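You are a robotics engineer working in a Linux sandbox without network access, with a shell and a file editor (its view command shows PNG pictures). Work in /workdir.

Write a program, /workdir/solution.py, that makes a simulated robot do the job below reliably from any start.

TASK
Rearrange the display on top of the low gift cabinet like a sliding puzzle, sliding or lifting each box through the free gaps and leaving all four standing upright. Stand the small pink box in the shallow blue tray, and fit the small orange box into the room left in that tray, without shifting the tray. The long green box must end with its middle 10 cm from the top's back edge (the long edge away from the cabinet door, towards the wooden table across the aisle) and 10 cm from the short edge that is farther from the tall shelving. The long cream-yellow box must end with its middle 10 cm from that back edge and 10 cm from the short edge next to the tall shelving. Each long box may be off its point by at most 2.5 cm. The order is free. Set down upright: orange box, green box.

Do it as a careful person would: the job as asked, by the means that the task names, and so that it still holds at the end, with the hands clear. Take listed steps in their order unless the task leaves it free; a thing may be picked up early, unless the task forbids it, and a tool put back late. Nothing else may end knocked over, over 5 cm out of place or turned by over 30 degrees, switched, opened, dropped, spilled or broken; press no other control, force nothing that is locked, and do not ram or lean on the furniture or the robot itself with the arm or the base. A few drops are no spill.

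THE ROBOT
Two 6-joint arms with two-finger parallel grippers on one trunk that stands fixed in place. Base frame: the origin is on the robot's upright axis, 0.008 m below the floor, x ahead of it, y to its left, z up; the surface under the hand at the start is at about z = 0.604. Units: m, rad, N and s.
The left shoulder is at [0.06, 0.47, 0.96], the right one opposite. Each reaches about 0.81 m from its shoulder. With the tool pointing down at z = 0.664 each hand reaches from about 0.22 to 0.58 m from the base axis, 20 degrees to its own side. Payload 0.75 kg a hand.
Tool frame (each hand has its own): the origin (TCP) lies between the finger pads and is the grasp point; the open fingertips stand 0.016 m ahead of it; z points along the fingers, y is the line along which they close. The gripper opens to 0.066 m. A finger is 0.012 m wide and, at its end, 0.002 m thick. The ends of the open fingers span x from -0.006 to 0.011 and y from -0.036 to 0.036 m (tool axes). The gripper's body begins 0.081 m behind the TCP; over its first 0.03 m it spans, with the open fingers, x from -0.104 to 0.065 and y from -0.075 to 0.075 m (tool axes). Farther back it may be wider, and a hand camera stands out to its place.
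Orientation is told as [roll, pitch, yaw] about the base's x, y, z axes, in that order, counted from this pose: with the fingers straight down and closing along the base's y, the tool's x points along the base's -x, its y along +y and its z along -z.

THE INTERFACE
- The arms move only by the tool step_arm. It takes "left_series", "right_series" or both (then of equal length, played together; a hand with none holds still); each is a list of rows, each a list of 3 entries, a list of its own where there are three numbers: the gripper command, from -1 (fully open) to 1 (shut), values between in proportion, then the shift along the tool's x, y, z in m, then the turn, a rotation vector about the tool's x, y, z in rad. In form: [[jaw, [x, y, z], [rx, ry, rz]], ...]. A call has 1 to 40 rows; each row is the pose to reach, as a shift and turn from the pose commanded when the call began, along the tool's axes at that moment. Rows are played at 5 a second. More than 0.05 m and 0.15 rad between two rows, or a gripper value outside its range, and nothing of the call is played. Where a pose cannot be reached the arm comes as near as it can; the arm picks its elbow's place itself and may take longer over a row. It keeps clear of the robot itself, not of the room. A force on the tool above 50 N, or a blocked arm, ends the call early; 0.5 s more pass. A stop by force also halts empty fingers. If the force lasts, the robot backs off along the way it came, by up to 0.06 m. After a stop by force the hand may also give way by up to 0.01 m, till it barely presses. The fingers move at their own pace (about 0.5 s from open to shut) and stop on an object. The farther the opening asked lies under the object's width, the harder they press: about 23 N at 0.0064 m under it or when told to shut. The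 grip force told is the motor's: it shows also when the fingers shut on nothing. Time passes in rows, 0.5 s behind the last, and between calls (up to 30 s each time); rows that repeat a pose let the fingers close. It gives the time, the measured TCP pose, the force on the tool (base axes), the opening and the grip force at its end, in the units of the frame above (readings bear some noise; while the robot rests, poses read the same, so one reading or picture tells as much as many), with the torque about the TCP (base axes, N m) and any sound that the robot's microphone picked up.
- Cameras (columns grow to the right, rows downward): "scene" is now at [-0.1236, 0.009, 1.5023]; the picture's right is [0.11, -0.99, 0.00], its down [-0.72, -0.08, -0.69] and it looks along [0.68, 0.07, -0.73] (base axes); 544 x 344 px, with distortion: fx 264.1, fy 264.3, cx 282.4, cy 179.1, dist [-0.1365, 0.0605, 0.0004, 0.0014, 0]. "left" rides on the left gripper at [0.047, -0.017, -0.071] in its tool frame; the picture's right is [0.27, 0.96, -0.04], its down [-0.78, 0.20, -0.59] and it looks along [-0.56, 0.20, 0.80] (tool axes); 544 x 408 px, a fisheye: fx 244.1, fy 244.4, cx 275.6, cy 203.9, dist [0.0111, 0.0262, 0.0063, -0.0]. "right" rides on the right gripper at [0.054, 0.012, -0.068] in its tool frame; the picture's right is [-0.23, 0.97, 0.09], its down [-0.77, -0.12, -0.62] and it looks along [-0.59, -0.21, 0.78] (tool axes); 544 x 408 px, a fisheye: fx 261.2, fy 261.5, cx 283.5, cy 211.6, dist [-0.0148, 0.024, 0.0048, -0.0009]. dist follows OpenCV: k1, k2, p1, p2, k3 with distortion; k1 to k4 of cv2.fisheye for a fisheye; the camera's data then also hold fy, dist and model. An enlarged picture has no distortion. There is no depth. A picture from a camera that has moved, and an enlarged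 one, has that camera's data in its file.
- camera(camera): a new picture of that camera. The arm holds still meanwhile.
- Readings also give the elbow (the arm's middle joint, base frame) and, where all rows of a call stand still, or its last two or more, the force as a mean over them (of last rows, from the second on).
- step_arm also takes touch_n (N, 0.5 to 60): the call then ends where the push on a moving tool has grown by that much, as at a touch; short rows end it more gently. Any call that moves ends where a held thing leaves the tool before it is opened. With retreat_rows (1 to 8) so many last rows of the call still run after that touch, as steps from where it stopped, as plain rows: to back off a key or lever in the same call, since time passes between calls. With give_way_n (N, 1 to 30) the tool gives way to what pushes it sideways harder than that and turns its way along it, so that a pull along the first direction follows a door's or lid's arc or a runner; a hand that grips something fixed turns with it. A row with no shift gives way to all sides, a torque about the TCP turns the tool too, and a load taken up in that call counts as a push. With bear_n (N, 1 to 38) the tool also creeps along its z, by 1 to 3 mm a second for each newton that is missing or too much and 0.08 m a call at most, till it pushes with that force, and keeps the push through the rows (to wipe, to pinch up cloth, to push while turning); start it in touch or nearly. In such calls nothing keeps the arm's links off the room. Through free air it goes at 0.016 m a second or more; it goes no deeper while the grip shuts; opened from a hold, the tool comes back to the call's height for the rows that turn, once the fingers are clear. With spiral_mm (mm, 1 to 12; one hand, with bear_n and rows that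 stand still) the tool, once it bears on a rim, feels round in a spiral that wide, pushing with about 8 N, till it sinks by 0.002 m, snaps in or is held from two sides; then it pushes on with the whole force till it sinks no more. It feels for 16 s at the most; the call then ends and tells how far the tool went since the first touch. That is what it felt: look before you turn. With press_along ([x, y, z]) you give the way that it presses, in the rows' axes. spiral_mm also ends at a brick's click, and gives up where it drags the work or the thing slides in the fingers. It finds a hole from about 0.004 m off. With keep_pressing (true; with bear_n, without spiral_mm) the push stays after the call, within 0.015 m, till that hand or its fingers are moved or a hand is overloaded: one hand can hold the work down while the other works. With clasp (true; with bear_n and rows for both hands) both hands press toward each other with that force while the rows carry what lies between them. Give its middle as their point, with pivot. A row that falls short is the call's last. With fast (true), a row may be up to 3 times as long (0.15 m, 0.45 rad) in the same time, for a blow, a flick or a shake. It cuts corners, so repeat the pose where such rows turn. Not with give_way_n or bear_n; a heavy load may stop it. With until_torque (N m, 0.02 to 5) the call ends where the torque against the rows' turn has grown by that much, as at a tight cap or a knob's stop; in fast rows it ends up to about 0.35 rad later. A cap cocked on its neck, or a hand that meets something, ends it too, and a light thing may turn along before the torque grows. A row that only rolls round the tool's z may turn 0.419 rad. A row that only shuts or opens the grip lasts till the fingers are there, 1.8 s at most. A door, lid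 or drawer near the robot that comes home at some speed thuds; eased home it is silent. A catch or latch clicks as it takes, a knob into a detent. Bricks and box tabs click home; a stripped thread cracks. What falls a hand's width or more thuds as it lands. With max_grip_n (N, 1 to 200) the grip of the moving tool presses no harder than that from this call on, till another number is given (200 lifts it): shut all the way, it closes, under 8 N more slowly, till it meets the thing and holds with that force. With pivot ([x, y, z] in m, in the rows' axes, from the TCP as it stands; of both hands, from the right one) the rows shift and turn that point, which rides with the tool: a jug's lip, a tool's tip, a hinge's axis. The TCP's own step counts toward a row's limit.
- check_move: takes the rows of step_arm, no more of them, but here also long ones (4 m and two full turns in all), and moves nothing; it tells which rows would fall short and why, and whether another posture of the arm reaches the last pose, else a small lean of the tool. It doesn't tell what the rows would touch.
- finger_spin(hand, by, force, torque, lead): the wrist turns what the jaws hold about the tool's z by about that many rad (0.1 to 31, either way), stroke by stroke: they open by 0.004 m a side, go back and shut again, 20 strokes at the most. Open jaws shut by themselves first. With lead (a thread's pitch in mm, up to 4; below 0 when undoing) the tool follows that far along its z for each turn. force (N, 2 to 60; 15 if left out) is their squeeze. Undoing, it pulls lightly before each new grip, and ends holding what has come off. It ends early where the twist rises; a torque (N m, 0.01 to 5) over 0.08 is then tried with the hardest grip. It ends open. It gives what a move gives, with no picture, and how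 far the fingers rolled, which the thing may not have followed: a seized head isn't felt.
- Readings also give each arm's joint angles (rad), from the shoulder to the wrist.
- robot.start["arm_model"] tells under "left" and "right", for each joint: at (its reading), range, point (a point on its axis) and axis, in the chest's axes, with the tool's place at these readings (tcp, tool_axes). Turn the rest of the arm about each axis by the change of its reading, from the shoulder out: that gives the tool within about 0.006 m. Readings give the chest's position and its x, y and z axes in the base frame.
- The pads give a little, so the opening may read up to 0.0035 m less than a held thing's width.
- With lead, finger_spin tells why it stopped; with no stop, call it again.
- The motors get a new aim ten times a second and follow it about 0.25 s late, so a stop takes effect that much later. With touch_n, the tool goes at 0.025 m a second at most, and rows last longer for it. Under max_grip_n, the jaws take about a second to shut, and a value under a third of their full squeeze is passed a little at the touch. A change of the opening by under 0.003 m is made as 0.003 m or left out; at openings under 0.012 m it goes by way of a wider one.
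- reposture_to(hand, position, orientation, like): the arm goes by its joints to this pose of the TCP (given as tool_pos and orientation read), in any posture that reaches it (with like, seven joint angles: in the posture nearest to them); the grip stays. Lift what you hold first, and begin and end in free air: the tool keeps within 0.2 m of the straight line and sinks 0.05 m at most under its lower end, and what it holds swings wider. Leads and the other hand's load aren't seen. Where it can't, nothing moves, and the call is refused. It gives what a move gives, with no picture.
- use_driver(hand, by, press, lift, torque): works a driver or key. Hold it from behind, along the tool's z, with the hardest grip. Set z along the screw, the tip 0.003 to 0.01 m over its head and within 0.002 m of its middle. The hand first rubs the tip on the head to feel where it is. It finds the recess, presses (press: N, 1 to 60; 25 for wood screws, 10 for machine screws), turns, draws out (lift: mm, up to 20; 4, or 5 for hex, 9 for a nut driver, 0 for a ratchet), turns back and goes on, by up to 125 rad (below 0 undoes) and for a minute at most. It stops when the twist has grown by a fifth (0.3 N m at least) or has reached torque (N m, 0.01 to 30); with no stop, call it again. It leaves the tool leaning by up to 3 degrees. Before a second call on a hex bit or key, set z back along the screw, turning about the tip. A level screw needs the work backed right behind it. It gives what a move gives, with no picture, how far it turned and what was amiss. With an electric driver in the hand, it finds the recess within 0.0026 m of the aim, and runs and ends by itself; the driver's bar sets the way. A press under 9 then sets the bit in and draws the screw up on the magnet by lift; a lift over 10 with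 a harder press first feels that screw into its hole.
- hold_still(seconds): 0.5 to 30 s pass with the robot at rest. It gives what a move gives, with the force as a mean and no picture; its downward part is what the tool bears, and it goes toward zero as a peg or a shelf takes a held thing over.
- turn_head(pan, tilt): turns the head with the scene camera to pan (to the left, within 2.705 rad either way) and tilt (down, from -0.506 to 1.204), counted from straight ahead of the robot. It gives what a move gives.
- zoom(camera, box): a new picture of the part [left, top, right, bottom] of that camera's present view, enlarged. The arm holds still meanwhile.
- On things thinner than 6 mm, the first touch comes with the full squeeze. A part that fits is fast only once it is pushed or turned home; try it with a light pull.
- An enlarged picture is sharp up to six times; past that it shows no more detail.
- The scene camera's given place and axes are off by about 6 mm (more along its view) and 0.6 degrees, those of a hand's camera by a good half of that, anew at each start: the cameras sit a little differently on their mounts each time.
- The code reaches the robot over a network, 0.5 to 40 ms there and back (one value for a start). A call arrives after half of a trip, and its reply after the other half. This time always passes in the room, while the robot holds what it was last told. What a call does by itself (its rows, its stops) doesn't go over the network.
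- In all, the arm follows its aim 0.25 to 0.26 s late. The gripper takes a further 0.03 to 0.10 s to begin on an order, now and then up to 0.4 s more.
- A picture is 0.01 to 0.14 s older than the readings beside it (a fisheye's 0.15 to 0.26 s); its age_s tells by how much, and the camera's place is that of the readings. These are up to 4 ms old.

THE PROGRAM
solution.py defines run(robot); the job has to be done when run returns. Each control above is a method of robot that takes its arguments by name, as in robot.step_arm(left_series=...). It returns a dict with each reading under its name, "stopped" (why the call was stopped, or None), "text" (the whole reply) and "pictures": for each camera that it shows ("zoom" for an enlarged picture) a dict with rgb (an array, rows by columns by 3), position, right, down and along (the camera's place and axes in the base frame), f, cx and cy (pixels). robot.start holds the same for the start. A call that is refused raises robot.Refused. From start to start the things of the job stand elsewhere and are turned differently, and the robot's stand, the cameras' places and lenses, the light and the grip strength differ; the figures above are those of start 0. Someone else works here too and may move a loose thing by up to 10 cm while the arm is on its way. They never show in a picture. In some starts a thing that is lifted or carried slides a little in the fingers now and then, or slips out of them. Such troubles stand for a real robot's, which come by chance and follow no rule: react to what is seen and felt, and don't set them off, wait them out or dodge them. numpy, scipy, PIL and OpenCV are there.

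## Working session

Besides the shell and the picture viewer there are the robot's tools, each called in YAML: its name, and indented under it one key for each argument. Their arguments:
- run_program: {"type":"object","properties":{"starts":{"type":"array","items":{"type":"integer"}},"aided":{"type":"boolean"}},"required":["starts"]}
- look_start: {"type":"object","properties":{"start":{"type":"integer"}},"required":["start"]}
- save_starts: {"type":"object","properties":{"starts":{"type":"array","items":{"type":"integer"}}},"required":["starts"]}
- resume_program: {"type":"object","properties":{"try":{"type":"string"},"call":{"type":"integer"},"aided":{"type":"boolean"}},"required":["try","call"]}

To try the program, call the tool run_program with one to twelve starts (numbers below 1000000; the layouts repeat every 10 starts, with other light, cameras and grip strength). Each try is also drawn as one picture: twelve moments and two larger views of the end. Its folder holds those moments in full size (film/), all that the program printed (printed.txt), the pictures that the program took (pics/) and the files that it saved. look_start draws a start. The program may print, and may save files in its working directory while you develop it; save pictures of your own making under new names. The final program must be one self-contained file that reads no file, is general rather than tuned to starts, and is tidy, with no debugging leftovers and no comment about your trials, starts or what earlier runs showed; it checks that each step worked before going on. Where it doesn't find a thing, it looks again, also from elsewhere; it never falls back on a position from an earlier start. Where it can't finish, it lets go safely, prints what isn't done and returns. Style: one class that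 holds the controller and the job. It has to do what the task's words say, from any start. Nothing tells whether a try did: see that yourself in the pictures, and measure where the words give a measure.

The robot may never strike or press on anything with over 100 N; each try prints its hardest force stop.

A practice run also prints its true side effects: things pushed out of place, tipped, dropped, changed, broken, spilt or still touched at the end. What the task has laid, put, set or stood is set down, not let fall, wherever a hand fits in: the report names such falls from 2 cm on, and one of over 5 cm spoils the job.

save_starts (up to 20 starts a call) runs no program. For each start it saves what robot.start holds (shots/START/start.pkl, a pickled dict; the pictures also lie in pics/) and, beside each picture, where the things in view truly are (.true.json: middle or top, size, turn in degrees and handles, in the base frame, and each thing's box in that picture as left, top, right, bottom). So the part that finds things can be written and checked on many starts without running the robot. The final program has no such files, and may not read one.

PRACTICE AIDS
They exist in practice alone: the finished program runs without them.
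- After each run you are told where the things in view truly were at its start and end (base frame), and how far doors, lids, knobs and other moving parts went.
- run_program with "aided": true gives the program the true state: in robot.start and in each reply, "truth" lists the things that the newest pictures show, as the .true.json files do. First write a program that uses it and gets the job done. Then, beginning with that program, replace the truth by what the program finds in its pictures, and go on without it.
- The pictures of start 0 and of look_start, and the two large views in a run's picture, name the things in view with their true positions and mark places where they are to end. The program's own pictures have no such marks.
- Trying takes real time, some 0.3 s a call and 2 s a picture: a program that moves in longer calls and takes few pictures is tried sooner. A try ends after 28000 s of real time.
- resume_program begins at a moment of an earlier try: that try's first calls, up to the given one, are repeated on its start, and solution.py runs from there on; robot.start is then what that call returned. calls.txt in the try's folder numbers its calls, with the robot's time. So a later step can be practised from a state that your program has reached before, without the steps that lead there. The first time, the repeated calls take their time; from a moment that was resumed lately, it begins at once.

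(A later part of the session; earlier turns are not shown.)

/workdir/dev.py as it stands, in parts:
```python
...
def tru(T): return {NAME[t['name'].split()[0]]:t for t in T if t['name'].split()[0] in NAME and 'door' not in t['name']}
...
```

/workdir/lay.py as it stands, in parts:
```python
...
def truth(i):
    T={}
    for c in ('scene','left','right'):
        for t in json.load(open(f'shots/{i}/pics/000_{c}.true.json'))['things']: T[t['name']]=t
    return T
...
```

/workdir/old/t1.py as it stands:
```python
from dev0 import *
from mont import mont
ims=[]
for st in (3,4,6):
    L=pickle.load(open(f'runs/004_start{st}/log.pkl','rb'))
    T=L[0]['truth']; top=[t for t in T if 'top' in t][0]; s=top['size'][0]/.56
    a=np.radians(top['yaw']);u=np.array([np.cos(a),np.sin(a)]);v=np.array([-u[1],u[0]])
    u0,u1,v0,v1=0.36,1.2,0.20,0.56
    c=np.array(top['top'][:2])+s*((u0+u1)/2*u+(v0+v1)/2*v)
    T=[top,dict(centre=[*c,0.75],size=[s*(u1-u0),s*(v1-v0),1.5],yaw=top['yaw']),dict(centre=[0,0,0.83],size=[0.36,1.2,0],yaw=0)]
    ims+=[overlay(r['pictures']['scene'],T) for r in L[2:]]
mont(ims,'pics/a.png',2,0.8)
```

```bash
cd /workdir && cat src/g_job.py src/z_dev.py; cat build.sh ed.py
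```

```text
# ---------------------------------------------------------------- the job

GRIP_FORCE = 8.0


class DisplayJob:
    """Looks, chooses a move, takes one step of it and looks again, till every box is in its place."""

    def __init__(self, robot):
        self.robot, self.reading = robot, robot.start
        self.arms = [make_arm(robot.start, hand) for hand in HANDS]
        self.active = None
        self.belief = first_belief()
        self.zoom_box = None
        self.samples = {camera: [picture] for camera, picture in robot.start["pictures"].items()}
        self.palettes = {camera: find_palette(pictures) for camera, pictures in self.samples.items()}

    # ---- moving

    def act(self, control, **arguments):
        self.reading = getattr(self.robot, control)(**arguments)
        if self.belief.held:
            held = self.belief.held
            held.joints, held.gap = self.joints(held.arm), self.gap(held.arm)
        if self.reading["stopped"]:
            raise RuntimeError(f"{control} stopped: {self.reading['stopped']}")

    def joints(self, arm):
        return joint_angles(arm, read_tool(self.reading, arm.hand))

    def tool(self, arm):
        return sighted_tool(self.belief, arm, self.joints(arm)) @ tip_frame(self.belief, arm)

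    def gap(self, arm):
        return self.reading[arm.hand + "_finger_gap"]

    def play(self, arm, commands):
        for first in range(0, len(commands), 40):
            part = commands[first:first + 40]
            rows = [[arm.jaw, step[:3, 3].tolist(), rotvec(step).tolist()] for step in inverse(arm.command) @ part]
            self.act("step_arm", max_grip_n=GRIP_FORCE, **{arm.hand + "_series": rows})
            arm.command = part[-1]

    def set_jaws(self, arm, gap):
        arm.jaw = float(np.clip(1 - gap / 0.033, -1, 1))
        self.play(arm, np.array([arm.command] * (2 if gap else 5)))

    def drive(self, arm, path, free=True):
        """Follows a path of joint readings, leading each joint through its friction; in free air, learns the leads."""
        ways = [np.zeros(6)]
        for step in np.diff([self.joints(arm), *path], axis=0):
            ways.append(np.clip(ways[-1] + step / 0.002, -1, 1))
        shares = (1 + np.array(ways)[1:, None] * [[-1], [1]]) / 2
        commands = path + np.sum(shares * arm.leads, 1)
        # The shoulder's friction grows with the reach.
        palms = (tool_pose(arm, path) @ frame(z=-0.1))[:, :2, 3]
        commands[:, 1] -= 0.073 * (np.linalg.norm(palms - arm.shoulder[:2], axis=1) - 0.45) * shares[:, 0, 1]
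        commands = np.clip(commands, arm.limits[0] - 0.1, arm.limits[1] + 0.009)
        self.play(arm, tool_pose(arm, np.vstack([commands, commands[[-1, -1]]])))
        if free:
            arm.leads += 0.7 * shares[-1] * np.clip(path[-1] - self.joints(arm), -0.01, 0.01)

    def swing(self, arm, joints):
        """A long move in free air."""
        start, end = self.joints(arm), np.clip(joints, *arm.limits)
        count = 2 + int(np.linalg.norm((end - start) / (0.06, 0.06, 0.07, 0.08, 0.08, 0.1)))
        while True:
            path = start + easing(count)[:, None] * (end - start)
            distance, angle = apart(tool_pose(arm, path[1:]), tool_pose(arm, path[:-1]))
            if distance.max() < 0.04 and angle.max() < 0.135:
                return self.drive(arm, path)
            count += 1

    def glide(self, arm, *targets, free=True):
        """Takes the true tool along straight lines through these poses."""
        poses = [self.tool(arm)]
        for target in targets:
            start, step = poses[-1], inverse(poses[-1]) @ target
            distance, angle = apart(start, target)
            poses += [start @ motion(share * step[:3, 3], share * rotvec(step))
                      for share in easing(1 + int(max(distance / 0.014, angle / 0.075)))]
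        self.drive(arm, np.clip(joints_for(self.belief, arm, np.array(poses[1:])), *arm.limits), free)

    def reach(self, arm, *targets):
        """Glides, and corrects till the tool rests on the last pose."""
        self.glide(arm, *targets)
        for _ in range(3):
            distance, angle = apart(self.tool(arm), targets[-1])
            if distance + 0.1 * angle < 0.0016:
                return
            self.glide(arm, targets[-1])
        if apart(self.tool(arm), targets[-1])[0] > 0.008:
            raise RuntimeError(f"the {arm.hand} hand doesn't get to its aim")

    def park(self, arm):
        """Draws an arm back; going by its joints also leaves its commanded pose known."""
        pose = tool_pose(arm, arm.rest)
        self.act("reposture_to", hand=arm.hand, position=pose[:3, 3].tolist(), like=np.insert(arm.rest, 2, 0).tolist(),
                 orientation=Rotation.from_matrix((pose @ DOWN)[:3, :3]).as_euler("xyz").tolist())
        arm.command = pose

    def use(self, arm):
        """Makes this arm, or none, the one that is out over the cabinet."""
        if self.active and self.active is not arm:
            self.swing(self.active, self.active.rest)
        self.active = arm

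    # ---- seeing

    def view(self, camera, box=None, sample=True):
        reply = self.robot.zoom(camera=camera, box=box) if box else self.robot.camera(camera=camera)
        picture = reply["pictures"]["zoom" if box else camera]
        if sample and len(self.samples[camera]) < 3:
            self.samples[camera].append(picture)
            self.palettes[camera] = find_palette(self.samples[camera])
        return make_view(camera, picture, self.palettes[camera])

    def hand_view(self, arm):
        view = self.view(arm.hand, sample=arm is self.active)
        view.arm, view.joints = arm, joint_angles(arm, view.pose @ inverse(arm.mount))
        shift = None if self.belief.held else fingertip_shift(view, arm.mount, self.gap(arm))
        if shift is not None:
            arm.tip_shifts.append(shift)
        return view

    def face(self, point):
        """Turns the head to a point and gives its whole view."""
        x, y, z = point - self.robot.start["pictures"]["scene"]["position"]
        self.act("turn_head", pan=float(np.arctan2(y, x)), tilt=float(min(np.arctan2(-z, np.hypot(x, y)), 1.2)))
        return self.view("scene", sample=self.zoom_box is None)

    def watch_cabinet(self):
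        view = self.face(foot(self.belief, "cabinet")[:3, 3])
        corners = lattice((-0.56, 0.56), (-0.6, 0.6), (0.45, 0.7))
        pixels = project(view, carry(inverse(view.pose) @ solid(self.belief, "cabinet"), corners))
        pixels = np.clip(pixels, 0, view.rgb.shape[1::-1]).astype(int)
        self.zoom_box = pixels.min(0).tolist() + pixels.max(0).tolist()

    def clutter(self, turned):
        """How busy the place looks where the shelving stands if the cabinet is turned so."""
        points = carry(shelving(self.belief, turned), lattice(*np.linspace((-0.42, -0.4, -0.8), (0.3, 0.4, 0), 12).T))
        view = self.face(points.mean(0))
        rough = cv2.morphologyEx(np.log(view.rgb[..., 1] + 8), cv2.MORPH_GRADIENT, disc(3)) > 0.15
        rough = np.float32(rough) * (1 - cv2.dilate(view.robot, disc(6)))
        pixels = project(view, carry(inverse(view.pose), points))
        return ndimage.map_coordinates(rough, pixels.T[::-1], order=0).mean()

    def survey(self):
        """Finds the cabinet, the things on it and its end that is next to the shelving."""
        for arm in self.arms:
            self.hand_view(arm)
            self.park(arm)
            self.hand_view(arm)
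        for turn in (0, 0.5, -0.5, 1.0, -1.0):
            ahead = frame(yaw=self.robot.start["head pan, tilt"][0] + turn) @ frame(0.5, 0, top_height(self.belief))
            places = lattice(np.arange(0.25, 0.85, 0.025), np.arange(-0.8, 0.8, 0.025))
            self.belief = search(first_belief(), [self.face(ahead[:3, 3])], "cabinet", places)[0]
            for _ in range(2):
                self.watch_cabinet()
                views = [self.view("scene", self.zoom_box)]
                for name in BODIES:
                    self.belief = search(self.belief, views, name, places_on_top(self.belief))[0]
            edges = fit(self.belief, views, (7, 4, 2, 1), BODIES)[1]
            if support(edges, "cabinet")[1] > 0.7 and support(edges)[1] > 0.6:
                break
        else:
            raise RuntimeError("the cabinet wasn't found")
        if self.clutter(np.pi) > self.clutter(0):
            entry(self.belief, "cabinet")[3] += np.pi
        self.watch_cabinet()
        self.look()

    def look(self):
        """Updates the belief from the head's and the active hand's picture; tells whether a thing has moved."""
        views = [self.view("scene", self.zoom_box)] + [self.hand_view(arm) for arm in self.arms if arm is self.active]
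        self.belief, self.edges, moved = track(self.belief, views)
        return moved

    # ---- handling

    def pick(self, move):
        arm, name = move.arm, move.name
        width = size(self.belief, name)[1]

        def over(height):
            return frame(z=height) @ foot(self.belief, name) @ move.grasp

        self.set_jaws(arm, width + 0.015)
        for heights in ([0.055], [0.045, 0]):
            self.reach(arm, *map(over, heights))
            if self.look():
                raise RuntimeError("something was moved")
        self.reach(arm, over(0))
        grip = inverse(sighted_tool(self.belief, arm, self.joints(arm))) @ foot(self.belief, name)
        self.belief.held = SimpleNamespace(name=name, arm=arm, joints=self.joints(arm), grip=grip, gap=width, width=width)
        assume(self.belief, name, 0, [0.002] * 3 + [0.03] * 3)
        self.set_jaws(arm, 0)
        self.check_hold()
        self.glide(arm, frame(z=CARRY) @ self.tool(arm))

    def holding(self):
        held = self.belief.held
        return bool(held) and 0.6 < held.gap / held.width < 1.1

    def check_hold(self):
        if self.belief.held and not self.holding():
            raise RuntimeError(f"the {self.belief.held.name} box isn't in the fingers")

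    def put(self, move):
        """Lowers the held box to just above its goal, looks once more and sets it down."""
        anchor = "tray" if move.name in SMALL else "cabinet"
        goal = inverse(foot(self.belief, anchor)) @ frame(*move.goal)
        self.reach(move.arm, frame(z=0.02) @ frame(*move.goal) @ move.grasp, frame(z=0.009) @ frame(*move.goal) @ move.grasp)
        if self.look():
            raise RuntimeError("something was moved")
        self.check_hold()
        self.set_down(foot(self.belief, anchor) @ goal)

    def set_down(self, place):
        """Lowers the held box till the hand no longer follows, and lets go."""
        arm = self.belief.held.arm
        pose = place @ held_grasp(self.belief)
        self.reach(arm, frame(z=0.005) @ pose)
        for depth in np.arange(0.002, 0.016, 0.003):
            self.glide(arm, frame(z=-depth) @ pose, free=False)
            if self.tool(arm)[2, 3] > pose[2, 3] - depth + 0.0015:
                break
        self.let_go()
        self.glide(arm, frame(z=0.02) @ self.tool(arm), frame(z=HOVER) @ self.tool(arm))

    def let_go(self):
        held = self.belief.held
        x, y, z, yaw = spot_of(self.belief, held.name)
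        assume(self.belief, held.name, (x, y, 0, yaw, 0, 0), (0.005, 0.005, 0.003, 0.05, 0.03, 0.03))
        loosen(self.belief, held.name + " size", (0, 0.04, 0))
        self.belief.held = None
        self.set_jaws(held.arm, held.width + 0.012)

    def step(self, move):
        """Takes the next step of a move: to the box, up with it, to its goal or down with it."""
        self.use(move.arm)
        if self.belief.held:
            aim = frame(*move.route[-1]) @ move.grasp
        else:
            aim = frame(z=HOVER) @ foot(self.belief, move.name) @ move.grasp
        distance, angle = apart(self.tool(move.arm), aim)
        there = distance < 0.02 and angle < 0.2
        if self.belief.held and there:
            self.put(move)
        elif self.belief.held:
            self.glide(move.arm, *frame(*move.route.T) @ move.grasp)
        elif there:
            self.pick(move)
        else:
            self.swing(move.arm, joints_for(self.belief, move.arm, aim))
        self.check_hold()
        self.look()

    def recover(self):
        raise SystemExit

    def pending(self):
        return [name for name in BOXES if not in_place(self.belief, name)]

    def run(self):
        self.survey()
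        for _ in range(40):
            try:
                if not self.pending():
                    self.use(None)
                    self.look()
                    if not self.pending():
                        break
                move = choose_move(self.belief, self.arms, self.pending())
                if not move:
                    break
                self.step(move)
            except (RuntimeError, self.robot.Refused) as trouble:
                print("Trouble:", trouble)
                self.recover()
        print("Not done:", self.pending())


def run(robot):
    DisplayJob(robot).run()


# ================================================================ development wrapper
import pickle, time, traceback, copy
np.set_printoptions(precision=1, suppress=True, linewidth=250)
_NAME = {'gift': 'cabinet', 'jelly': 'pink', 'coin': 'tray', 'pudding': 'orange', 'butter': 'cream', 'matcha': 'green'}


class _Spy:
    def __init__(self, robot):
        self._r, self.start, self.Refused, self.n, self.truth, self.pics, self.time = robot, robot.start, robot.Refused, 0, {}, [], 0

    def __getattr__(self, name):
        def call(**k):
            self.n += 1
            r = getattr(self._r, name)(**k)
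            self.time = r.get('time', self.time)
            for t in r.get('truth', []):
                if t['name'].split()[0] in _NAME and 'door' not in t['name']: self.truth[_NAME[t['name'].split()[0]]] = t
            for key, p in r['pictures'].items(): self.pics.append((self.n, key, p))
            for line in r['text'].split('\n'):
                if 'time' in r and not line.startswith(('left', 'right', 'time', 'chest', 'head')): print('   TEXT', self.n, line)
            return r
        return call


class _Dev(DisplayJob):
    log = []
    drives = []

    def look(self):
        before = copy.deepcopy(self.belief); n = len(self.robot.pics); t = time.process_time()
        out = super().look()
        b, T = self.belief, self.robot.truth
        self.log.append(dict(n=self.robot.n, before=before, after=copy.deepcopy(b), pics=self.robot.pics[n:], palettes=copy.deepcopy(self.palettes), arm=copy.deepcopy(self.active), truth=dict(T), reading={k: v for k, v in self.reading.items() if k != 'pictures'}))
        s = ' '.join('%s %d/%d' % (k[:3], 100 * support(self.edges, k)[1], support(self.edges, k)[0]) for k in BODIES)
        extra = ''
        if self.active:
            extra = ' hand %d/%d slack %s' % (100 * support(self.edges, None, self.active.hand)[1], support(self.edges, None, self.active.hand)[0], entry(b, self.active.hand + ' slack') * 1e3)
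        if b.held:
            g = held_grasp(b); extra += ' HELD %s depth %.1f lean %.1f side %.1f twist %.1f gap %.1f' % (g[:2, 3] * 1e3, (size(b, b.held.name)[2] - g[2, 3]) * 1e3, np.degrees(np.arcsin(g[2, 0])), np.degrees(g[2, 1]), np.degrees(g[0, 1]), 1e3 * (b.held.gap - b.held.width))
        print('  look%d #%d t%.0f cpu%.1f' % (len(self.log) - 1, self.robot.n, self.robot.time, time.process_time() - t), s, extra, 'MOVED %s' % out if out else '')
        return out

    def drive(self, arm, path, free=True):
        q0, leads = self.joints(arm), arm.leads.copy()
        super().drive(arm, path, free)
        e = tool_pose(arm, self.joints(arm)) - tool_pose(arm, path[-1])
        self.drives.append(dict(n=self.robot.n, hand=arm.hand, q0=q0, path=path, q=self.joints(arm), cmd=joint_angles(arm, arm.command), leads=leads, free=free, held=self.belief.held and self.belief.held.name))
        print('      drive #%d' % self.robot.n, arm.hand[0], len(path), '' if free else 'DOWN', 'err', e[:3, 3] * 1e3, 'dq', (path[-1] - self.joints(arm)) * 1e3, 'F', self.reading[arm.hand + '_force'])

    def set_jaws(self, arm, gap):
        super().set_jaws(arm, gap)
        print('      jaws #%d %.1f -> %.1f, %.1f N' % (self.robot.n, gap * 1e3, self.gap(arm) * 1e3, self.reading[arm.hand + '_grasp_force']))

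    def clutter(self, turned):
        c = super().clutter(turned); print('clutter', round(turned, 2), round(float(c), 3)); return c

    def step(self, m):
        print('STEP', m.name, m.arm.hand, 'held' if self.belief.held else 'free', 'lean %.0f' % np.degrees(np.arcsin(m.grasp[2, 0])), 'grasp', m.grasp[:3, 3] * 1e3, 'goal', m.goal[:3] * 1e3, '%.0f' % np.degrees(m.goal[3]), 'vias', len(m.route) - 2, 'cost %.2f' % m.cost)
        super().step(m)


def run(robot):
    job = _Dev(_Spy(robot)); t = time.time()
    try:
        job.run()
    except BaseException:
        print(traceback.format_exc()[-600:])
    b = job.belief
    print('END real %.0f cpu %.0f' % (time.time() - t, time.process_time()), 'tips', [(len(a.tip_shifts), tip_frame(b, a)[:3, 3] * 1e3, entry(b, a.hand + ' mount')[:3] * -1e3) for a in job.arms])
    pickle.dump(dict(looks=job.log, drives=job.drives, start=robot.start, pics=job.robot.pics[:12]), open('log.pkl', 'wb'))
#!/bin/sh
cd /workdir; if [ "$1" = final ]; then cat src/[a-y]_*.py > solution.py; else cat src/[a-z]_*.py > solution.py; fi; python3 -m py_compile solution.py && wc -l solution.py
def sub(f,*pairs):
    import glob
    p=glob.glob(f'/workdir/src/{f}_*.py')[0]; s=open(p).read()
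    for a,b in zip(pairs[::2],pairs[1::2]):
        assert s.count(a)==1,(s.count(a),a)
        s=s.replace(a,b)
    open(p,'w').write(s)
```

```bash
cd /workdir && cat dev.py vl.py t2.py t1.py t3.py; ls; ls runs | tail -30
```

```text
import glob,pickle,sys,time
for _f in sorted(glob.glob('src/[a-y]_*.py')): exec(compile(open(_f).read(),_f,'exec'))
from mont import mont
np.set_printoptions(precision=1,suppress=True,linewidth=220)
col={'cabinet':(150,110,60),'pink':(255,0,200),'tray':(0,100,255),'orange':(255,60,0),'cream':(255,255,0),'green':(0,180,0),'room':(200,200,200)}
NAME={'gift':'cabinet','jelly':'pink','coin':'tray','pudding':'orange','butter':'cream','matcha':'green'}
def show(v): return np.clip(sum(v.maps[n][...,None]*np.array(c) for n,c in col.items()),0,255).astype(np.uint8)
def tru(T): return {NAME[t['name'].split()[0]]:t for t in T if t['name'].split()[0] in NAME and 'door' not in t['name']}
def draw(v,edges,k=1.5):
    im=cv2.resize(v.rgb.astype(np.uint8),None,fx=k,fy=k,interpolation=cv2.INTER_CUBIC)
    for e in edges:
        if e.view is v:
            for p,t,o,c in zip(e.pixels,e.trust,e.open,e.crease):
                if o: cv2.circle(im,tuple(int(x) for x in ((p+.5)*k*16-8)),16,((0,255,255) if c else (0,0,0)) if t>.5 else (255,0,0),-1,cv2.LINE_AA,4)
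    return im
def err(b,T,n):
    t=T[n]; f=foot(b,n); c=t['top'] if n=='cabinet' else np.array(t['centre'])-(0,0,t['size'][2]/2)
    return np.r_[(f[:3,3]-c)*1e3,wrap(np.degrees(heading(f))-t['yaw'],180)]
def true_belief(T):
    b=first_belief(); s=T['cabinet']['size'][0]/.56
    entry(b,'scale')[:]=s-1; entry(b,'floor')[:]=T['cabinet']['top'][2]-FLOOR-.61*s
    for n,t in T.items(): entry(b,n)[:]=(*t.get('centre',t.get('top'))[:2],0,np.radians(t['yaw']),0,0)
    b.found=list(BODIES); return b
"""vl.py run look... : overlay of the stored belief on that look's pictures"""
from dev import *
def views_of(l):
    vs=[]
    for n,key,p in l['pics']:
        c='scene' if key=='zoom' else key; v=make_view(c,p,l['palettes'][c])
        if c!='scene': v.arm=l['arm']; v.joints=joint_angles(v.arm,v.pose@inverse(v.arm.mount))
        vs.append(v)
    return vs
def load(r): return pickle.load(open(glob.glob(f'runs/{r}/log.pkl')[0],'rb'))
if __name__=='__main__':
    ims=[]; maps='-m' in sys.argv; L=None
    for a in sys.argv[1:]:
        if a[0]=='-': continue
        if 'start' in a: L=load(a); continue
        l=L['looks'][int(a)]; vs=views_of(l)
        if '-r' in sys.argv: b,ed,mv=track(l['before'],vs); print(a,mv,[(n,'%d %.2f'%support(ed,n)) for n in BODIES])
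        else: b,ed=fit(l['after'],vs,(1,),l['after'].found)
        for v in vs:
            ims.append(draw(v,ed,1 if maps or len(sys.argv)>5 else 1.4))
            if maps: ims.append(show(v))
    mont(ims,'pics/a.png',4 if len(ims)>4 else 2,0.85 if len(ims)>8 else 1)
from dev import *
import lay
for st in map(int,sys.argv[1:]):
    S=pickle.load(open(f'shots/{st}/start.pkl','rb')); T=tru(lay.truth(st).values())
    if len(T)<6: print(st,'incomplete'); continue
    b=true_belief(T); arms=[make_arm(S,h) for h in HANDS]; out=[]; t=time.time()
    for k in range(7):
        pend=[n for n in BOXES if not in_place(b,n)]
        if not pend: break
        m=choose_move(b,arms,pend)
        if m is None: out.append('FAIL '+str(pend)); break
        own=[o.cost for d in (False,True) for o in (options(b,arms,m.name,d) if not d or not options(b,arms,m.name) else []) if np.allclose(o.goal,m.goal)]
        base=foot(b,'tray') if m.name in SMALL else target_point(b,m.name); rel=inverse(base)@frame(*m.goal)
        out.append('%s %s t%d d%d g(%d,%d,%d) turn%d v%d c%.1f'%(m.name[:3],m.arm.hand[0],round(np.degrees(np.arcsin(m.grasp[2,0]))),round(1e3*(size(b,m.name)[2]-m.grasp[2,3])),*np.round(rel[:2,3]*1e3),round(wrap(np.degrees(heading(rel)),180)),np.degrees(m.route[-1,3]-m.route[0,3]),len(m.route)-2,(own+[-1])[0]))
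        entry(b,m.name)[:]=(*m.goal[:2],0,m.goal[3],0,0)
    print(st,'%.1fs'%(time.time()-t),' | '.join(out),flush=True)
from dev import *
ims=[]
for st in range(10):
  L=pickle.load(open(f'runs/005_start{st}/log.pkl','rb')); T=tru(L[0]['truth'])
  P=[p for r in L for k,p in r['pictures'].items() if k in('scene','zoom')]
  pal=find_palette([P[0],P[3],P[4]])
  v=make_view('scene',P[3],pal); b=first_belief()
  t=time.time(); b,n,s=search(b,[v],'cabinet',lattice(np.arange(.25,.85,.025),np.arange(-.8,.8,.025)))
  print(st,'%.2f'%(time.time()-t),err(b,T,'cabinet'),n,'%.2f'%s)
  v=make_view('scene',P[4],pal)
  for k in range(2):
   pl=carry(solid(b,'cabinet'),lattice(np.linspace(-.6,.6,60),np.linspace(-.8,.8,44),[.5]))[:,:2]
   for name in THINGS+('cabinet',):
    b,n,s=search(b,[v],name,pl); print('   ',name,err(b,T,name),n,'%.2f'%s,end='')
   print()
  b,ed=fit(b,[v],(12,7,4,2,1),b.found); print('   ','%.2f'%(time.time()-t),*[(n[:3],err(b,T,n),'%d %.2f'%support(ed,n)) for n in BODIES])
  ims.append(draw(v,ed,1.1))
mont([ims[4],ims[6]],'pics/a.png',3)
from dev import *
import lay
np.set_printoptions(precision=3)
for st in map(int,sys.argv[1:]):
    S=pickle.load(open(f'shots/{st}/start.pkl','rb')); T=tru(lay.truth(st).values())
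    b=true_belief(T); arms=[make_arm(S,h) for h in HANDS]
    G,gc=grasps_of(b,'pink'); goals,cs=goals_of(b,'pink')
    if st==int(sys.argv[1]): print([(round(np.degrees(np.arcsin(g[2,0]))),round(c,1)) for g,c in zip(G,gc)][:len(G)//2])
    print(st)
    for g,c in zip(goals[::2],cs[::2]):
        rel=inverse(foot(b,'tray'))@frame(*g)
        lee=np.array([a.limits[1,1]-joints_for(b,a,frame(*g)@G)[:,1] for a in arms]); cost=np.array([arm_strain(b,a,'pink',frame(*g)@G) for a in arms])+gc
        a,k=np.unravel_index(cost.argmin(),cost.shape)
        print('  ',np.round(rel[:2,3]*1e3),round(wrap(np.degrees(heading(rel)),180)),'goal %.1f'%c,'best %.1f'%cost.min(),HANDS[a],round(np.degrees(np.arcsin(G[k][2,0]))),'lee %.3f max %.3f'%(lee[a,k],lee.max()))
__pycache__
build.sh
dev.py
ed.py
handerr.pkl
lay.py
mont.py
old
pics
runs
shots
solution.py
src
start0
t1.py
t2.py
t3.py
t4.py
vl.py
002_start6
003_start0
004_start3
004_start4
004_start6
005_start0
005_start1
005_start2
005_start3
005_start4
005_start5
005_start6
005_start7
005_start8
005_start9
006_start0
009_start3
010_start0
011_start0
012_start0
012_start3
012_start4
012_start7
```

```bash
cd /workdir && grep -v "drive #" runs/012_start3/printed.txt | cut -c1-260
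```

```text
clutter 3.14 0.56
clutter 0 0.006
  look0 #21 t18 cpu0.5 cab 97/83 tra 100/41 pin 96/51 ora 100/49 gre 98/77 cre 74/74  
STEP green left free lean 20 grasp [ 0.   0.  93.3] goal [525.  147.5 574.3] 90 vias 0 cost 5.77
  look1 #24 t29 cpu1.0 cab 99/120 tra 100/39 pin 97/68 ora 95/48 gre 91/173 cre 73/75  hand 91/161 slack [-0.   0.   0.1  0.4  0.9  0.7] 
STEP green left free lean 20 grasp [ 0.   0.  93.6] goal [525.  148.4 577.1] 90 vias 0 cost 5.48
      jaws #25 61.3 -> 63.0, 0.1 N
  look2 #31 t38 cpu1.0 cab 100/111 tra 100/39 pin 98/59 ora 100/49 gre 88/189 cre 74/75  hand 88/171 slack [ 0.2 -0.2 -0.1  0.5  0.4  0.8] 
  look3 #36 t43 cpu1.0 cab 100/102 tra 100/39 pin 98/50 ora 100/49 gre 88/169 cre 72/75  hand 86/137 slack [ 0.3 -0.2 -0.2  0.3 -0.3 -0. ] 
      jaws #39 0.0 -> 42.1, 6.5 N
  look4 #42 t51 cpu0.9 cab 100/109 tra 100/39 pin 100/50 ora 100/49 gre 85/151 cre 72/75  hand 84/125 slack [ 0.1 -0.1  0.2  0.3 -0.6 -0.2] HELD [ 0.3 -0.4] depth 17.5 lean 19.3 side -0.1 twist -0.0 gap -4.2 
STEP green left held lean 19 grasp [ 0.3 -0.4 94.4] goal [525.6 149.3 577.4] 90 vias 0 cost 5.23
  look5 #45 t55 cpu1.0 cab 98/108 tra 100/40 pin 100/86 ora 100/49 gre 86/150 cre 73/73  hand 87/156 slack [-0.   0.1 -0.1 -1.  -0.4  0.4] HELD [ 0.6 -0.3] depth 17.6 lean 19.4 side -0.0 twist -0.0 gap -4.2 
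STEP green left held lean 19 grasp [ 0.6 -0.3 94.5] goal [525.7 149.1 577.1] 90 vias 0 cost 5.07
  look6 #51 t61 cpu1.0 cab 100/107 tra 100/43 pin 98/84 ora 100/49 gre 86/147 cre 72/74  hand 88/154 slack [ 0.1  0.1 -0.1 -0.4 -0.4  0. ] HELD [ 0.3 -0.4] depth 17.7 lean 19.3 side 0.0 twist -0.1 gap -4.2 
      jaws #54 58.3 -> 58.3, 0.1 N
  look7 #57 t68 cpu0.9 cab 99/124 tra 100/69 pin 94/99 ora 100/60 gre 89/159 cre 70/74  hand 91/220 slack [-0.2  0.1  0.2 -1.1  0.2 -0.2] 
STEP pink right free lean -30 grasp [-20.    0.   94.7] goal [543.3 -65.6 579.6] 75 vias 0 cost 5.29
  look8 #62 t86 cpu0.9 cab 98/129 tra 100/65 pin 98/90 ora 100/49 gre 92/132 cre 72/74  hand 96/199 slack [ 0.1 -0.  -0.2  0.3 -1.7  0.6] 
STEP cream right free lean 0 grasp [ 0.   0.  93.1] goal [ 526.7 -213.6  576.3] 90 vias 0 cost 5.58
  look9 #65 t96 cpu1.1 cab 99/129 tra 100/41 pin 94/50 ora 100/58 gre 94/72 cre 72/160  hand 83/146 slack [-0.1 -0.  -0.2 -0.6  0.5 -0.6] 
STEP cream right free lean 0 grasp [ 0.   0.  93.2] goal [ 527.  -213.1  576.2] 90 vias 0 cost 5.55
      jaws #66 60.7 -> 60.5, 0.0 N
  look10 #72 t105 cpu0.9 cab 97/117 tra 100/41 pin 98/50 ora 95/61 gre 95/72 cre 72/164  hand 83/156 slack [-0.4 -0.4  0.1 -1.3 -0.5  0.1] 
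  look11 #78 t111 cpu1.0 cab 91/105 tra 100/41 pin 94/50 ora 94/58 gre 95/72 cre 54/154  hand 55/135 slack [-0.3 -0.1  0.  -1.4 -0.3  0.6] 
      jaws #81 0.0 -> 45.7, 7.1 N
  look12 #84 t118 cpu0.3 cab 92/108 tra 100/41 pin 95/49 ora 100/52 gre 97/72 cre 62/148  hand 62/124 slack [-0.1 -0.3 -0.3 -0.6 -0.1  0.2] HELD [ 1.  -0.1] depth 18.3 lean -0.0 side 0.2 twist 0.3 gap 0.0 
STEP cream right held lean -0 grasp [ 1.  -0.1 93.6] goal [ 528.  -211.8  576. ] 90 vias 0 cost 5.55
  look13 #87 t121 cpu0.4 cab 92/102 tra 100/41 pin 95/49 ora 100/90 gre 95/72 cre 65/146  hand 72/151 slack [ 0.1 -0.1 -0.   0.8  1.7  0.2] HELD [ 1. -0.] depth 18.4 lean 0.1 side 0.3 twist 0.2 gap 0.0 
STEP cream right held lean 0 grasp [ 1.  -0.  93.4] goal [ 527.9 -211.7  576. ] 90 vias 0 cost 5.45
  look14 #93 t126 cpu0.3 cab 91/103 tra 100/41 pin 95/49 ora 100/85 gre 97/72 cre 65/147  hand 71/148 slack [ 0.1  0.  -0.2  0.2  1.8  0.4] HELD [ 0.8 -0.4] depth 18.0 lean 0.3 side 0.3 twist 0.1 gap 0.0 
      jaws #98 57.7 -> 57.8, 0.0 N
  look15 #101 t135 cpu0.4 cab 98/120 tra 100/41 pin 95/49 ora 97/99 gre 97/72 cre 76/164  hand 88/188 slack [ 0.  -0.2 -0.1  1.4  1.1 -0.1] 
STEP pink right free lean -30 grasp [-20.    0.   94.8] goal [545.1 -60.9 578.8] 75 vias 0 cost 10.53
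  look16 #104 t144 cpu0.8 cab 98/123 tra 100/64 pin 100/92 ora 100/50 gre 96/129 cre 72/62  hand 98/194 slack [ 0.2 -0.1  0.3 -0.4 -0.6 -1. ] 
STEP pink right free lean -30 grasp [-20.    0.   94.8] goal [544.8 -60.7 578.7] 75 vias 0 cost 9.91
      jaws #105 56.5 -> 57.8, 0.0 N
  look17 #109 t149 cpu1.0 cab 98/120 tra 100/63 pin 100/120 ora 100/50 gre 96/128 cre 61/54  hand 98/241 slack [ 0.5 -0.3  0.2 -0.1 -1.5 -1.7] 
  look18 #115 t155 cpu1.0 cab 92/96 tra 100/59 pin 90/157 ora 97/85 gre 95/112 cre 59/37  hand 91/285 slack [-0.3 -0.2  0.2  0.1 -5.   1. ] 
      jaws #117 0.0 -> 35.3, 6.9 N
  look19 #120 t162 cpu1.4 cab 91/97 tra 100/56 pin 90/142 ora 97/69 gre 91/107 cre 62/37  hand 89/250 slack [ 0.3 -0.1 -0.4 -0.5  1.8  0.1] HELD [-22.7   0. ] depth 10.8 lean -28.4 side 0.4 twist -0.1 gap -6.2 MOVED ['cream']
STEP pink right held lean -28 grasp [-22.7   0.   92.5] goal [544.9 -60.5 578.8] 75 vias 0 cost 9.98
  look20 #123 t167 cpu0.4 cab 97/92 tra 93/82 pin 95/119 ora 100/50 gre 97/84 cre 80/111  hand 95/213 slack [-0.5  0.1 -0.  -1.8 -1.7  0.3] HELD [-23.6   0. ] depth 11.8 lean -29.2 side 0.4 twist -0.1 gap -6.2 
STEP pink right held lean -29 grasp [-23.6   0.   91.4] goal [477.3 -42.9 578.8] 75 vias 0 cost 10.50
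  look21 #126 t170 cpu1.0 cab 87/119 tra 95/106 pin 93/140 ora 96/61 gre 81/99 cre 69/93  hand 82/301 slack [ 0.1 -0.1  0.1  0.6  1.4 -0.1] HELD [-23.2  -0. ] depth 11.9 lean -29.2 side 0.5 twist -0.1 gap -6.2 
STEP pink right held lean -29 grasp [-23.2  -0.   91.4] goal [477.1 -42.8 578.8] 75 vias 0 cost 10.46
  look22 #130 t173 cpu1.0 cab 91/115 tra 96/114 pin 91/131 ora 96/61 gre 79/105 cre 63/90  hand 82/307 slack [ 0.8 -0.2  0.3  0.8  4.4 -0.5] HELD [-23.4   0. ] depth 12.2 lean -29.2 side 0.4 twist -0.1 gap -6.2 
      jaws #136 53.5 -> 53.3, 0.1 N
  look23 #139 t184 cpu0.9 cab 97/132 tra 94/70 pin 90/92 ora 100/50 gre 82/126 cre 72/77  hand 86/201 slack [-0.3  0.2 -0.1 -1.7 -2.2 -1.4] 
Not done: ['orange']
END real 394 cpu 33 tips [(3, array([-2.2, -1.4, -2.8]), array([ 1.5, -0.3, -2.4])), (8, array([0.8, 1.7, 3.3]), array([-0.7,  1.4,  3.2]))]
```

```bash
cd /workdir && cat lay.py mont.py; ls runs/012_start3 runs/012_start3/film; python3 - <<'E'
from dev import *
import lay
for st in range(10):
    T=tru(lay.truth(st).values())
    print(st,{k:(np.round(v.get('centre',v.get('top')),3).tolist(),round(v['yaw']),np.round(v['size'],3).tolist()) for k,v in T.items()})
E
```

```text
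import json,pickle,sys,numpy as np,glob
def truth(i):
    T={}
    for c in ('scene','left','right'):
        for t in json.load(open(f'shots/{i}/pics/000_{c}.true.json'))['things']: T[t['name']]=t
    return T
if __name__=='__main__':
  for i in map(int,sys.argv[1:]):
    d=pickle.load(open(f'shots/{i}/start.pkl','rb'))
    T=truth(i)
    top=T['gift cabinet top']
    print(i,'top',top['top'],top['size'],top['yaw'],'L',d['left_tool_pos'],'R',d['right_tool_pos'],d['head pan, tilt'])
    a=np.radians(top['yaw']);R=np.array([[np.cos(a),np.sin(a)],[-np.sin(a),np.cos(a)]])
    for n,t in sorted(T.items()):
        if 'centre' in t:
            print('    %-20s'%n,t['centre'],t['size'],t['yaw'],t['tilt'],'rel',(R@(np.array(t['centre'][:2])-top['top'][:2])).round(3),(t['yaw']-top['yaw']+180)%360-180)
        elif n!='gift cabinet top': print('   ',t)
import sys
from PIL import Image, ImageDraw
def mont(fs,out,cols=3,scale=1):
    ims=[Image.open(f).convert('RGB') if isinstance(f,str) else Image.fromarray(f) for f in fs]
    if scale!=1: ims=[i.resize((int(i.width*scale),int(i.height*scale)),Image.LANCZOS) for i in ims]
    w=max(i.width for i in ims);h=max(i.height for i in ims)
    W=Image.new('RGB',(w*min(cols,len(ims)),h*((len(ims)+cols-1)//cols)))
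    for k,i in enumerate(ims):
        W.paste(i,(w*(k%cols),h*(k//cols)))
        if isinstance(fs[k],str): ImageDraw.Draw(W).text((w*(k%cols)+2,h*(k//cols)+2),'/'.join(fs[k].split('/')[-3:]),fill=(255,0,0))
    W.save(out)
if __name__=='__main__':
    mont(sys.argv[3:],'pics/a.png',int(sys.argv[1]),float(sys.argv[2]))
runs/012_start3:
calls.txt
film
film.png
log.pkl
pics
printed.txt
solution.py

runs/012_start3/film:
00_0s.png
01_8s.png
02_14s.png
03_29s.png
04_46s.png
05_61s.png
06_86s.png
07_101s.png
08_121s.png
09_144s.png
10_161s.png
11_184s.png
0 {'pink': ([0.332, 0.121, 0.657], -93, [0.082, 0.043, 0.106]), 'tray': ([0.464, 0.086, 0.611], -179, [0.164, 0.106, 0.013]), 'orange': ([0.334, 0.014, 0.657], -83, [0.082, 0.043, 0.106]), 'cream': ([0.348, -0.137, 0.662], -72, [0.164, 0.048, 0.115]), 'cabinet': ([0.43, 0.094, 0.604], -89, [0.539, 0.27]), 'green': ([0.31, 0.278, 0.662], -89, [0.164, 0.048, 0.115])}
1 {'pink': ([0.328, 0.144, 0.629], -21, [0.08, 0.042, 0.103]), 'tray': ([0.51, 0.101, 0.584], 94, [0.159, 0.103, 0.013]), 'orange': ([0.326, 0.048, 0.629], -11, [0.08, 0.042, 0.103]), 'cream': ([0.378, -0.093, 0.634], -84, [0.159, 0.047, 0.113]), 'cabinet': ([0.433, 0.094, 0.578], -92, [0.525, 0.263]), 'green': ([0.381, 0.278, 0.634], -103, [0.159, 0.047, 0.113])}
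2 {'pink': ([0.295, 0.174, 0.643], -86, [0.082, 0.043, 0.106]), 'tray': ([0.5, 0.107, 0.597], 76, [0.164, 0.106, 0.014]), 'orange': ([0.302, 0.08, 0.643], -89, [0.082, 0.043, 0.106]), 'cream': ([0.382, 0.018, 0.648], -83, [0.164, 0.048, 0.116]), 'cabinet': ([0.427, 0.129, 0.59], -86, [0.54, 0.27]), 'green': ([0.374, 0.314, 0.648], -92, [0.164, 0.048, 0.116])}
3 {'pink': ([0.393, -0.013, 0.629], -89, [0.079, 0.042, 0.103]), 'tray': ([0.511, -0.061, 0.584], 165, [0.159, 0.103, 0.013]), 'orange': ([0.346, -0.124, 0.629], 56, [0.079, 0.042, 0.103]), 'cream': ([0.44, -0.254, 0.634], -91, [0.159, 0.047, 0.112]), 'cabinet': ([0.472, -0.033, 0.578], -90, [0.523, 0.261]), 'green': ([0.409, 0.185, 0.634], -84, [0.159, 0.047, 0.112])}
4 {'pink': ([0.614, 0.416, 0.695], 118, [0.088, 0.047, 0.114]), 'tray': ([0.497, 0.449, 0.645], 78, [0.176, 0.114, 0.014]), 'orange': ([0.638, 0.537, 0.695], -16, [0.088, 0.047, 0.114]), 'cream': ([0.543, 0.649, 0.7], 82, [0.176, 0.052, 0.124]), 'cabinet': ([0.514, 0.454, 0.638], 86, [0.579, 0.289]), 'green': ([0.545, 0.242, 0.7], 78, [0.176, 0.052, 0.124])}
5 {'pink': ([0.304, 0.114, 0.647], 105, [0.08, 0.043, 0.104]), 'tray': ([0.508, 0.089, 0.602], -165, [0.161, 0.104, 0.013]), 'orange': ([0.325, -0.068, 0.647], -124, [0.08, 0.043, 0.104]), 'cream': ([0.42, -0.149, 0.652], -85, [0.161, 0.047, 0.113]), 'cabinet': ([0.422, 0.067, 0.595], -86, [0.53, 0.265]), 'green': ([0.355, 0.203, 0.652], -72, [0.161, 0.047, 0.113])}
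6 {'pink': ([0.538, -0.484, 0.713], -29, [0.091, 0.048, 0.117]), 'tray': ([0.43, -0.337, 0.661], -123, [0.181, 0.117, 0.015]), 'orange': ([0.632, -0.369, 0.713], 29, [0.091, 0.048, 0.117]), 'cream': ([0.645, -0.245, 0.718], 54, [0.181, 0.053, 0.128]), 'cabinet': ([0.478, -0.356, 0.654], 51, [0.597, 0.298]), 'green': ([0.418, -0.567, 0.718], 68, [0.181, 0.053, 0.128])}
7 {'pink': ([0.376, 0.211, 0.654], -102, [0.083, 0.044, 0.107]), 'tray': ([0.57, 0.153, 0.607], -79, [0.166, 0.107, 0.014]), 'orange': ([0.373, 0.108, 0.654], -74, [0.083, 0.044, 0.107]), 'cream': ([0.472, -0.048, 0.659], -86, [0.166, 0.049, 0.117]), 'cabinet': ([0.472, 0.12, 0.6], -87, [0.546, 0.273]), 'green': ([0.446, 0.35, 0.659], -87, [0.166, 0.049, 0.117])}
8 {'pink': ([0.327, -0.035, 0.638], -82, [0.08, 0.043, 0.104]), 'tray': ([0.498, -0.095, 0.593], 173, [0.161, 0.104, 0.013]), 'orange': ([0.333, -0.127, 0.638], -94, [0.08, 0.043, 0.104]), 'cream': ([0.41, -0.288, 0.643], -95, [0.161, 0.047, 0.114]), 'cabinet': ([0.464, -0.088, 0.586], -89, [0.53, 0.265]), 'green': ([0.44, 0.122, 0.643], -88, [0.161, 0.047, 0.114])}
9 {'pink': ([0.328, 0.136, 0.623], -168, [0.079, 0.042, 0.103]), 'tray': ([0.471, 0.126, 0.578], 4, [0.159, 0.103, 0.013]), 'orange': ([0.327, 0.066, 0.623], 177, [0.079, 0.042, 0.103]), 'cream': ([0.444, -0.059, 0.628], -84, [0.159, 0.047, 0.112]), 'cabinet': ([0.427, 0.095, 0.572], -85, [0.523, 0.262]), 'green': ([0.289, 0.291, 0.628], -83, [0.159, 0.047, 0.112])}
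```

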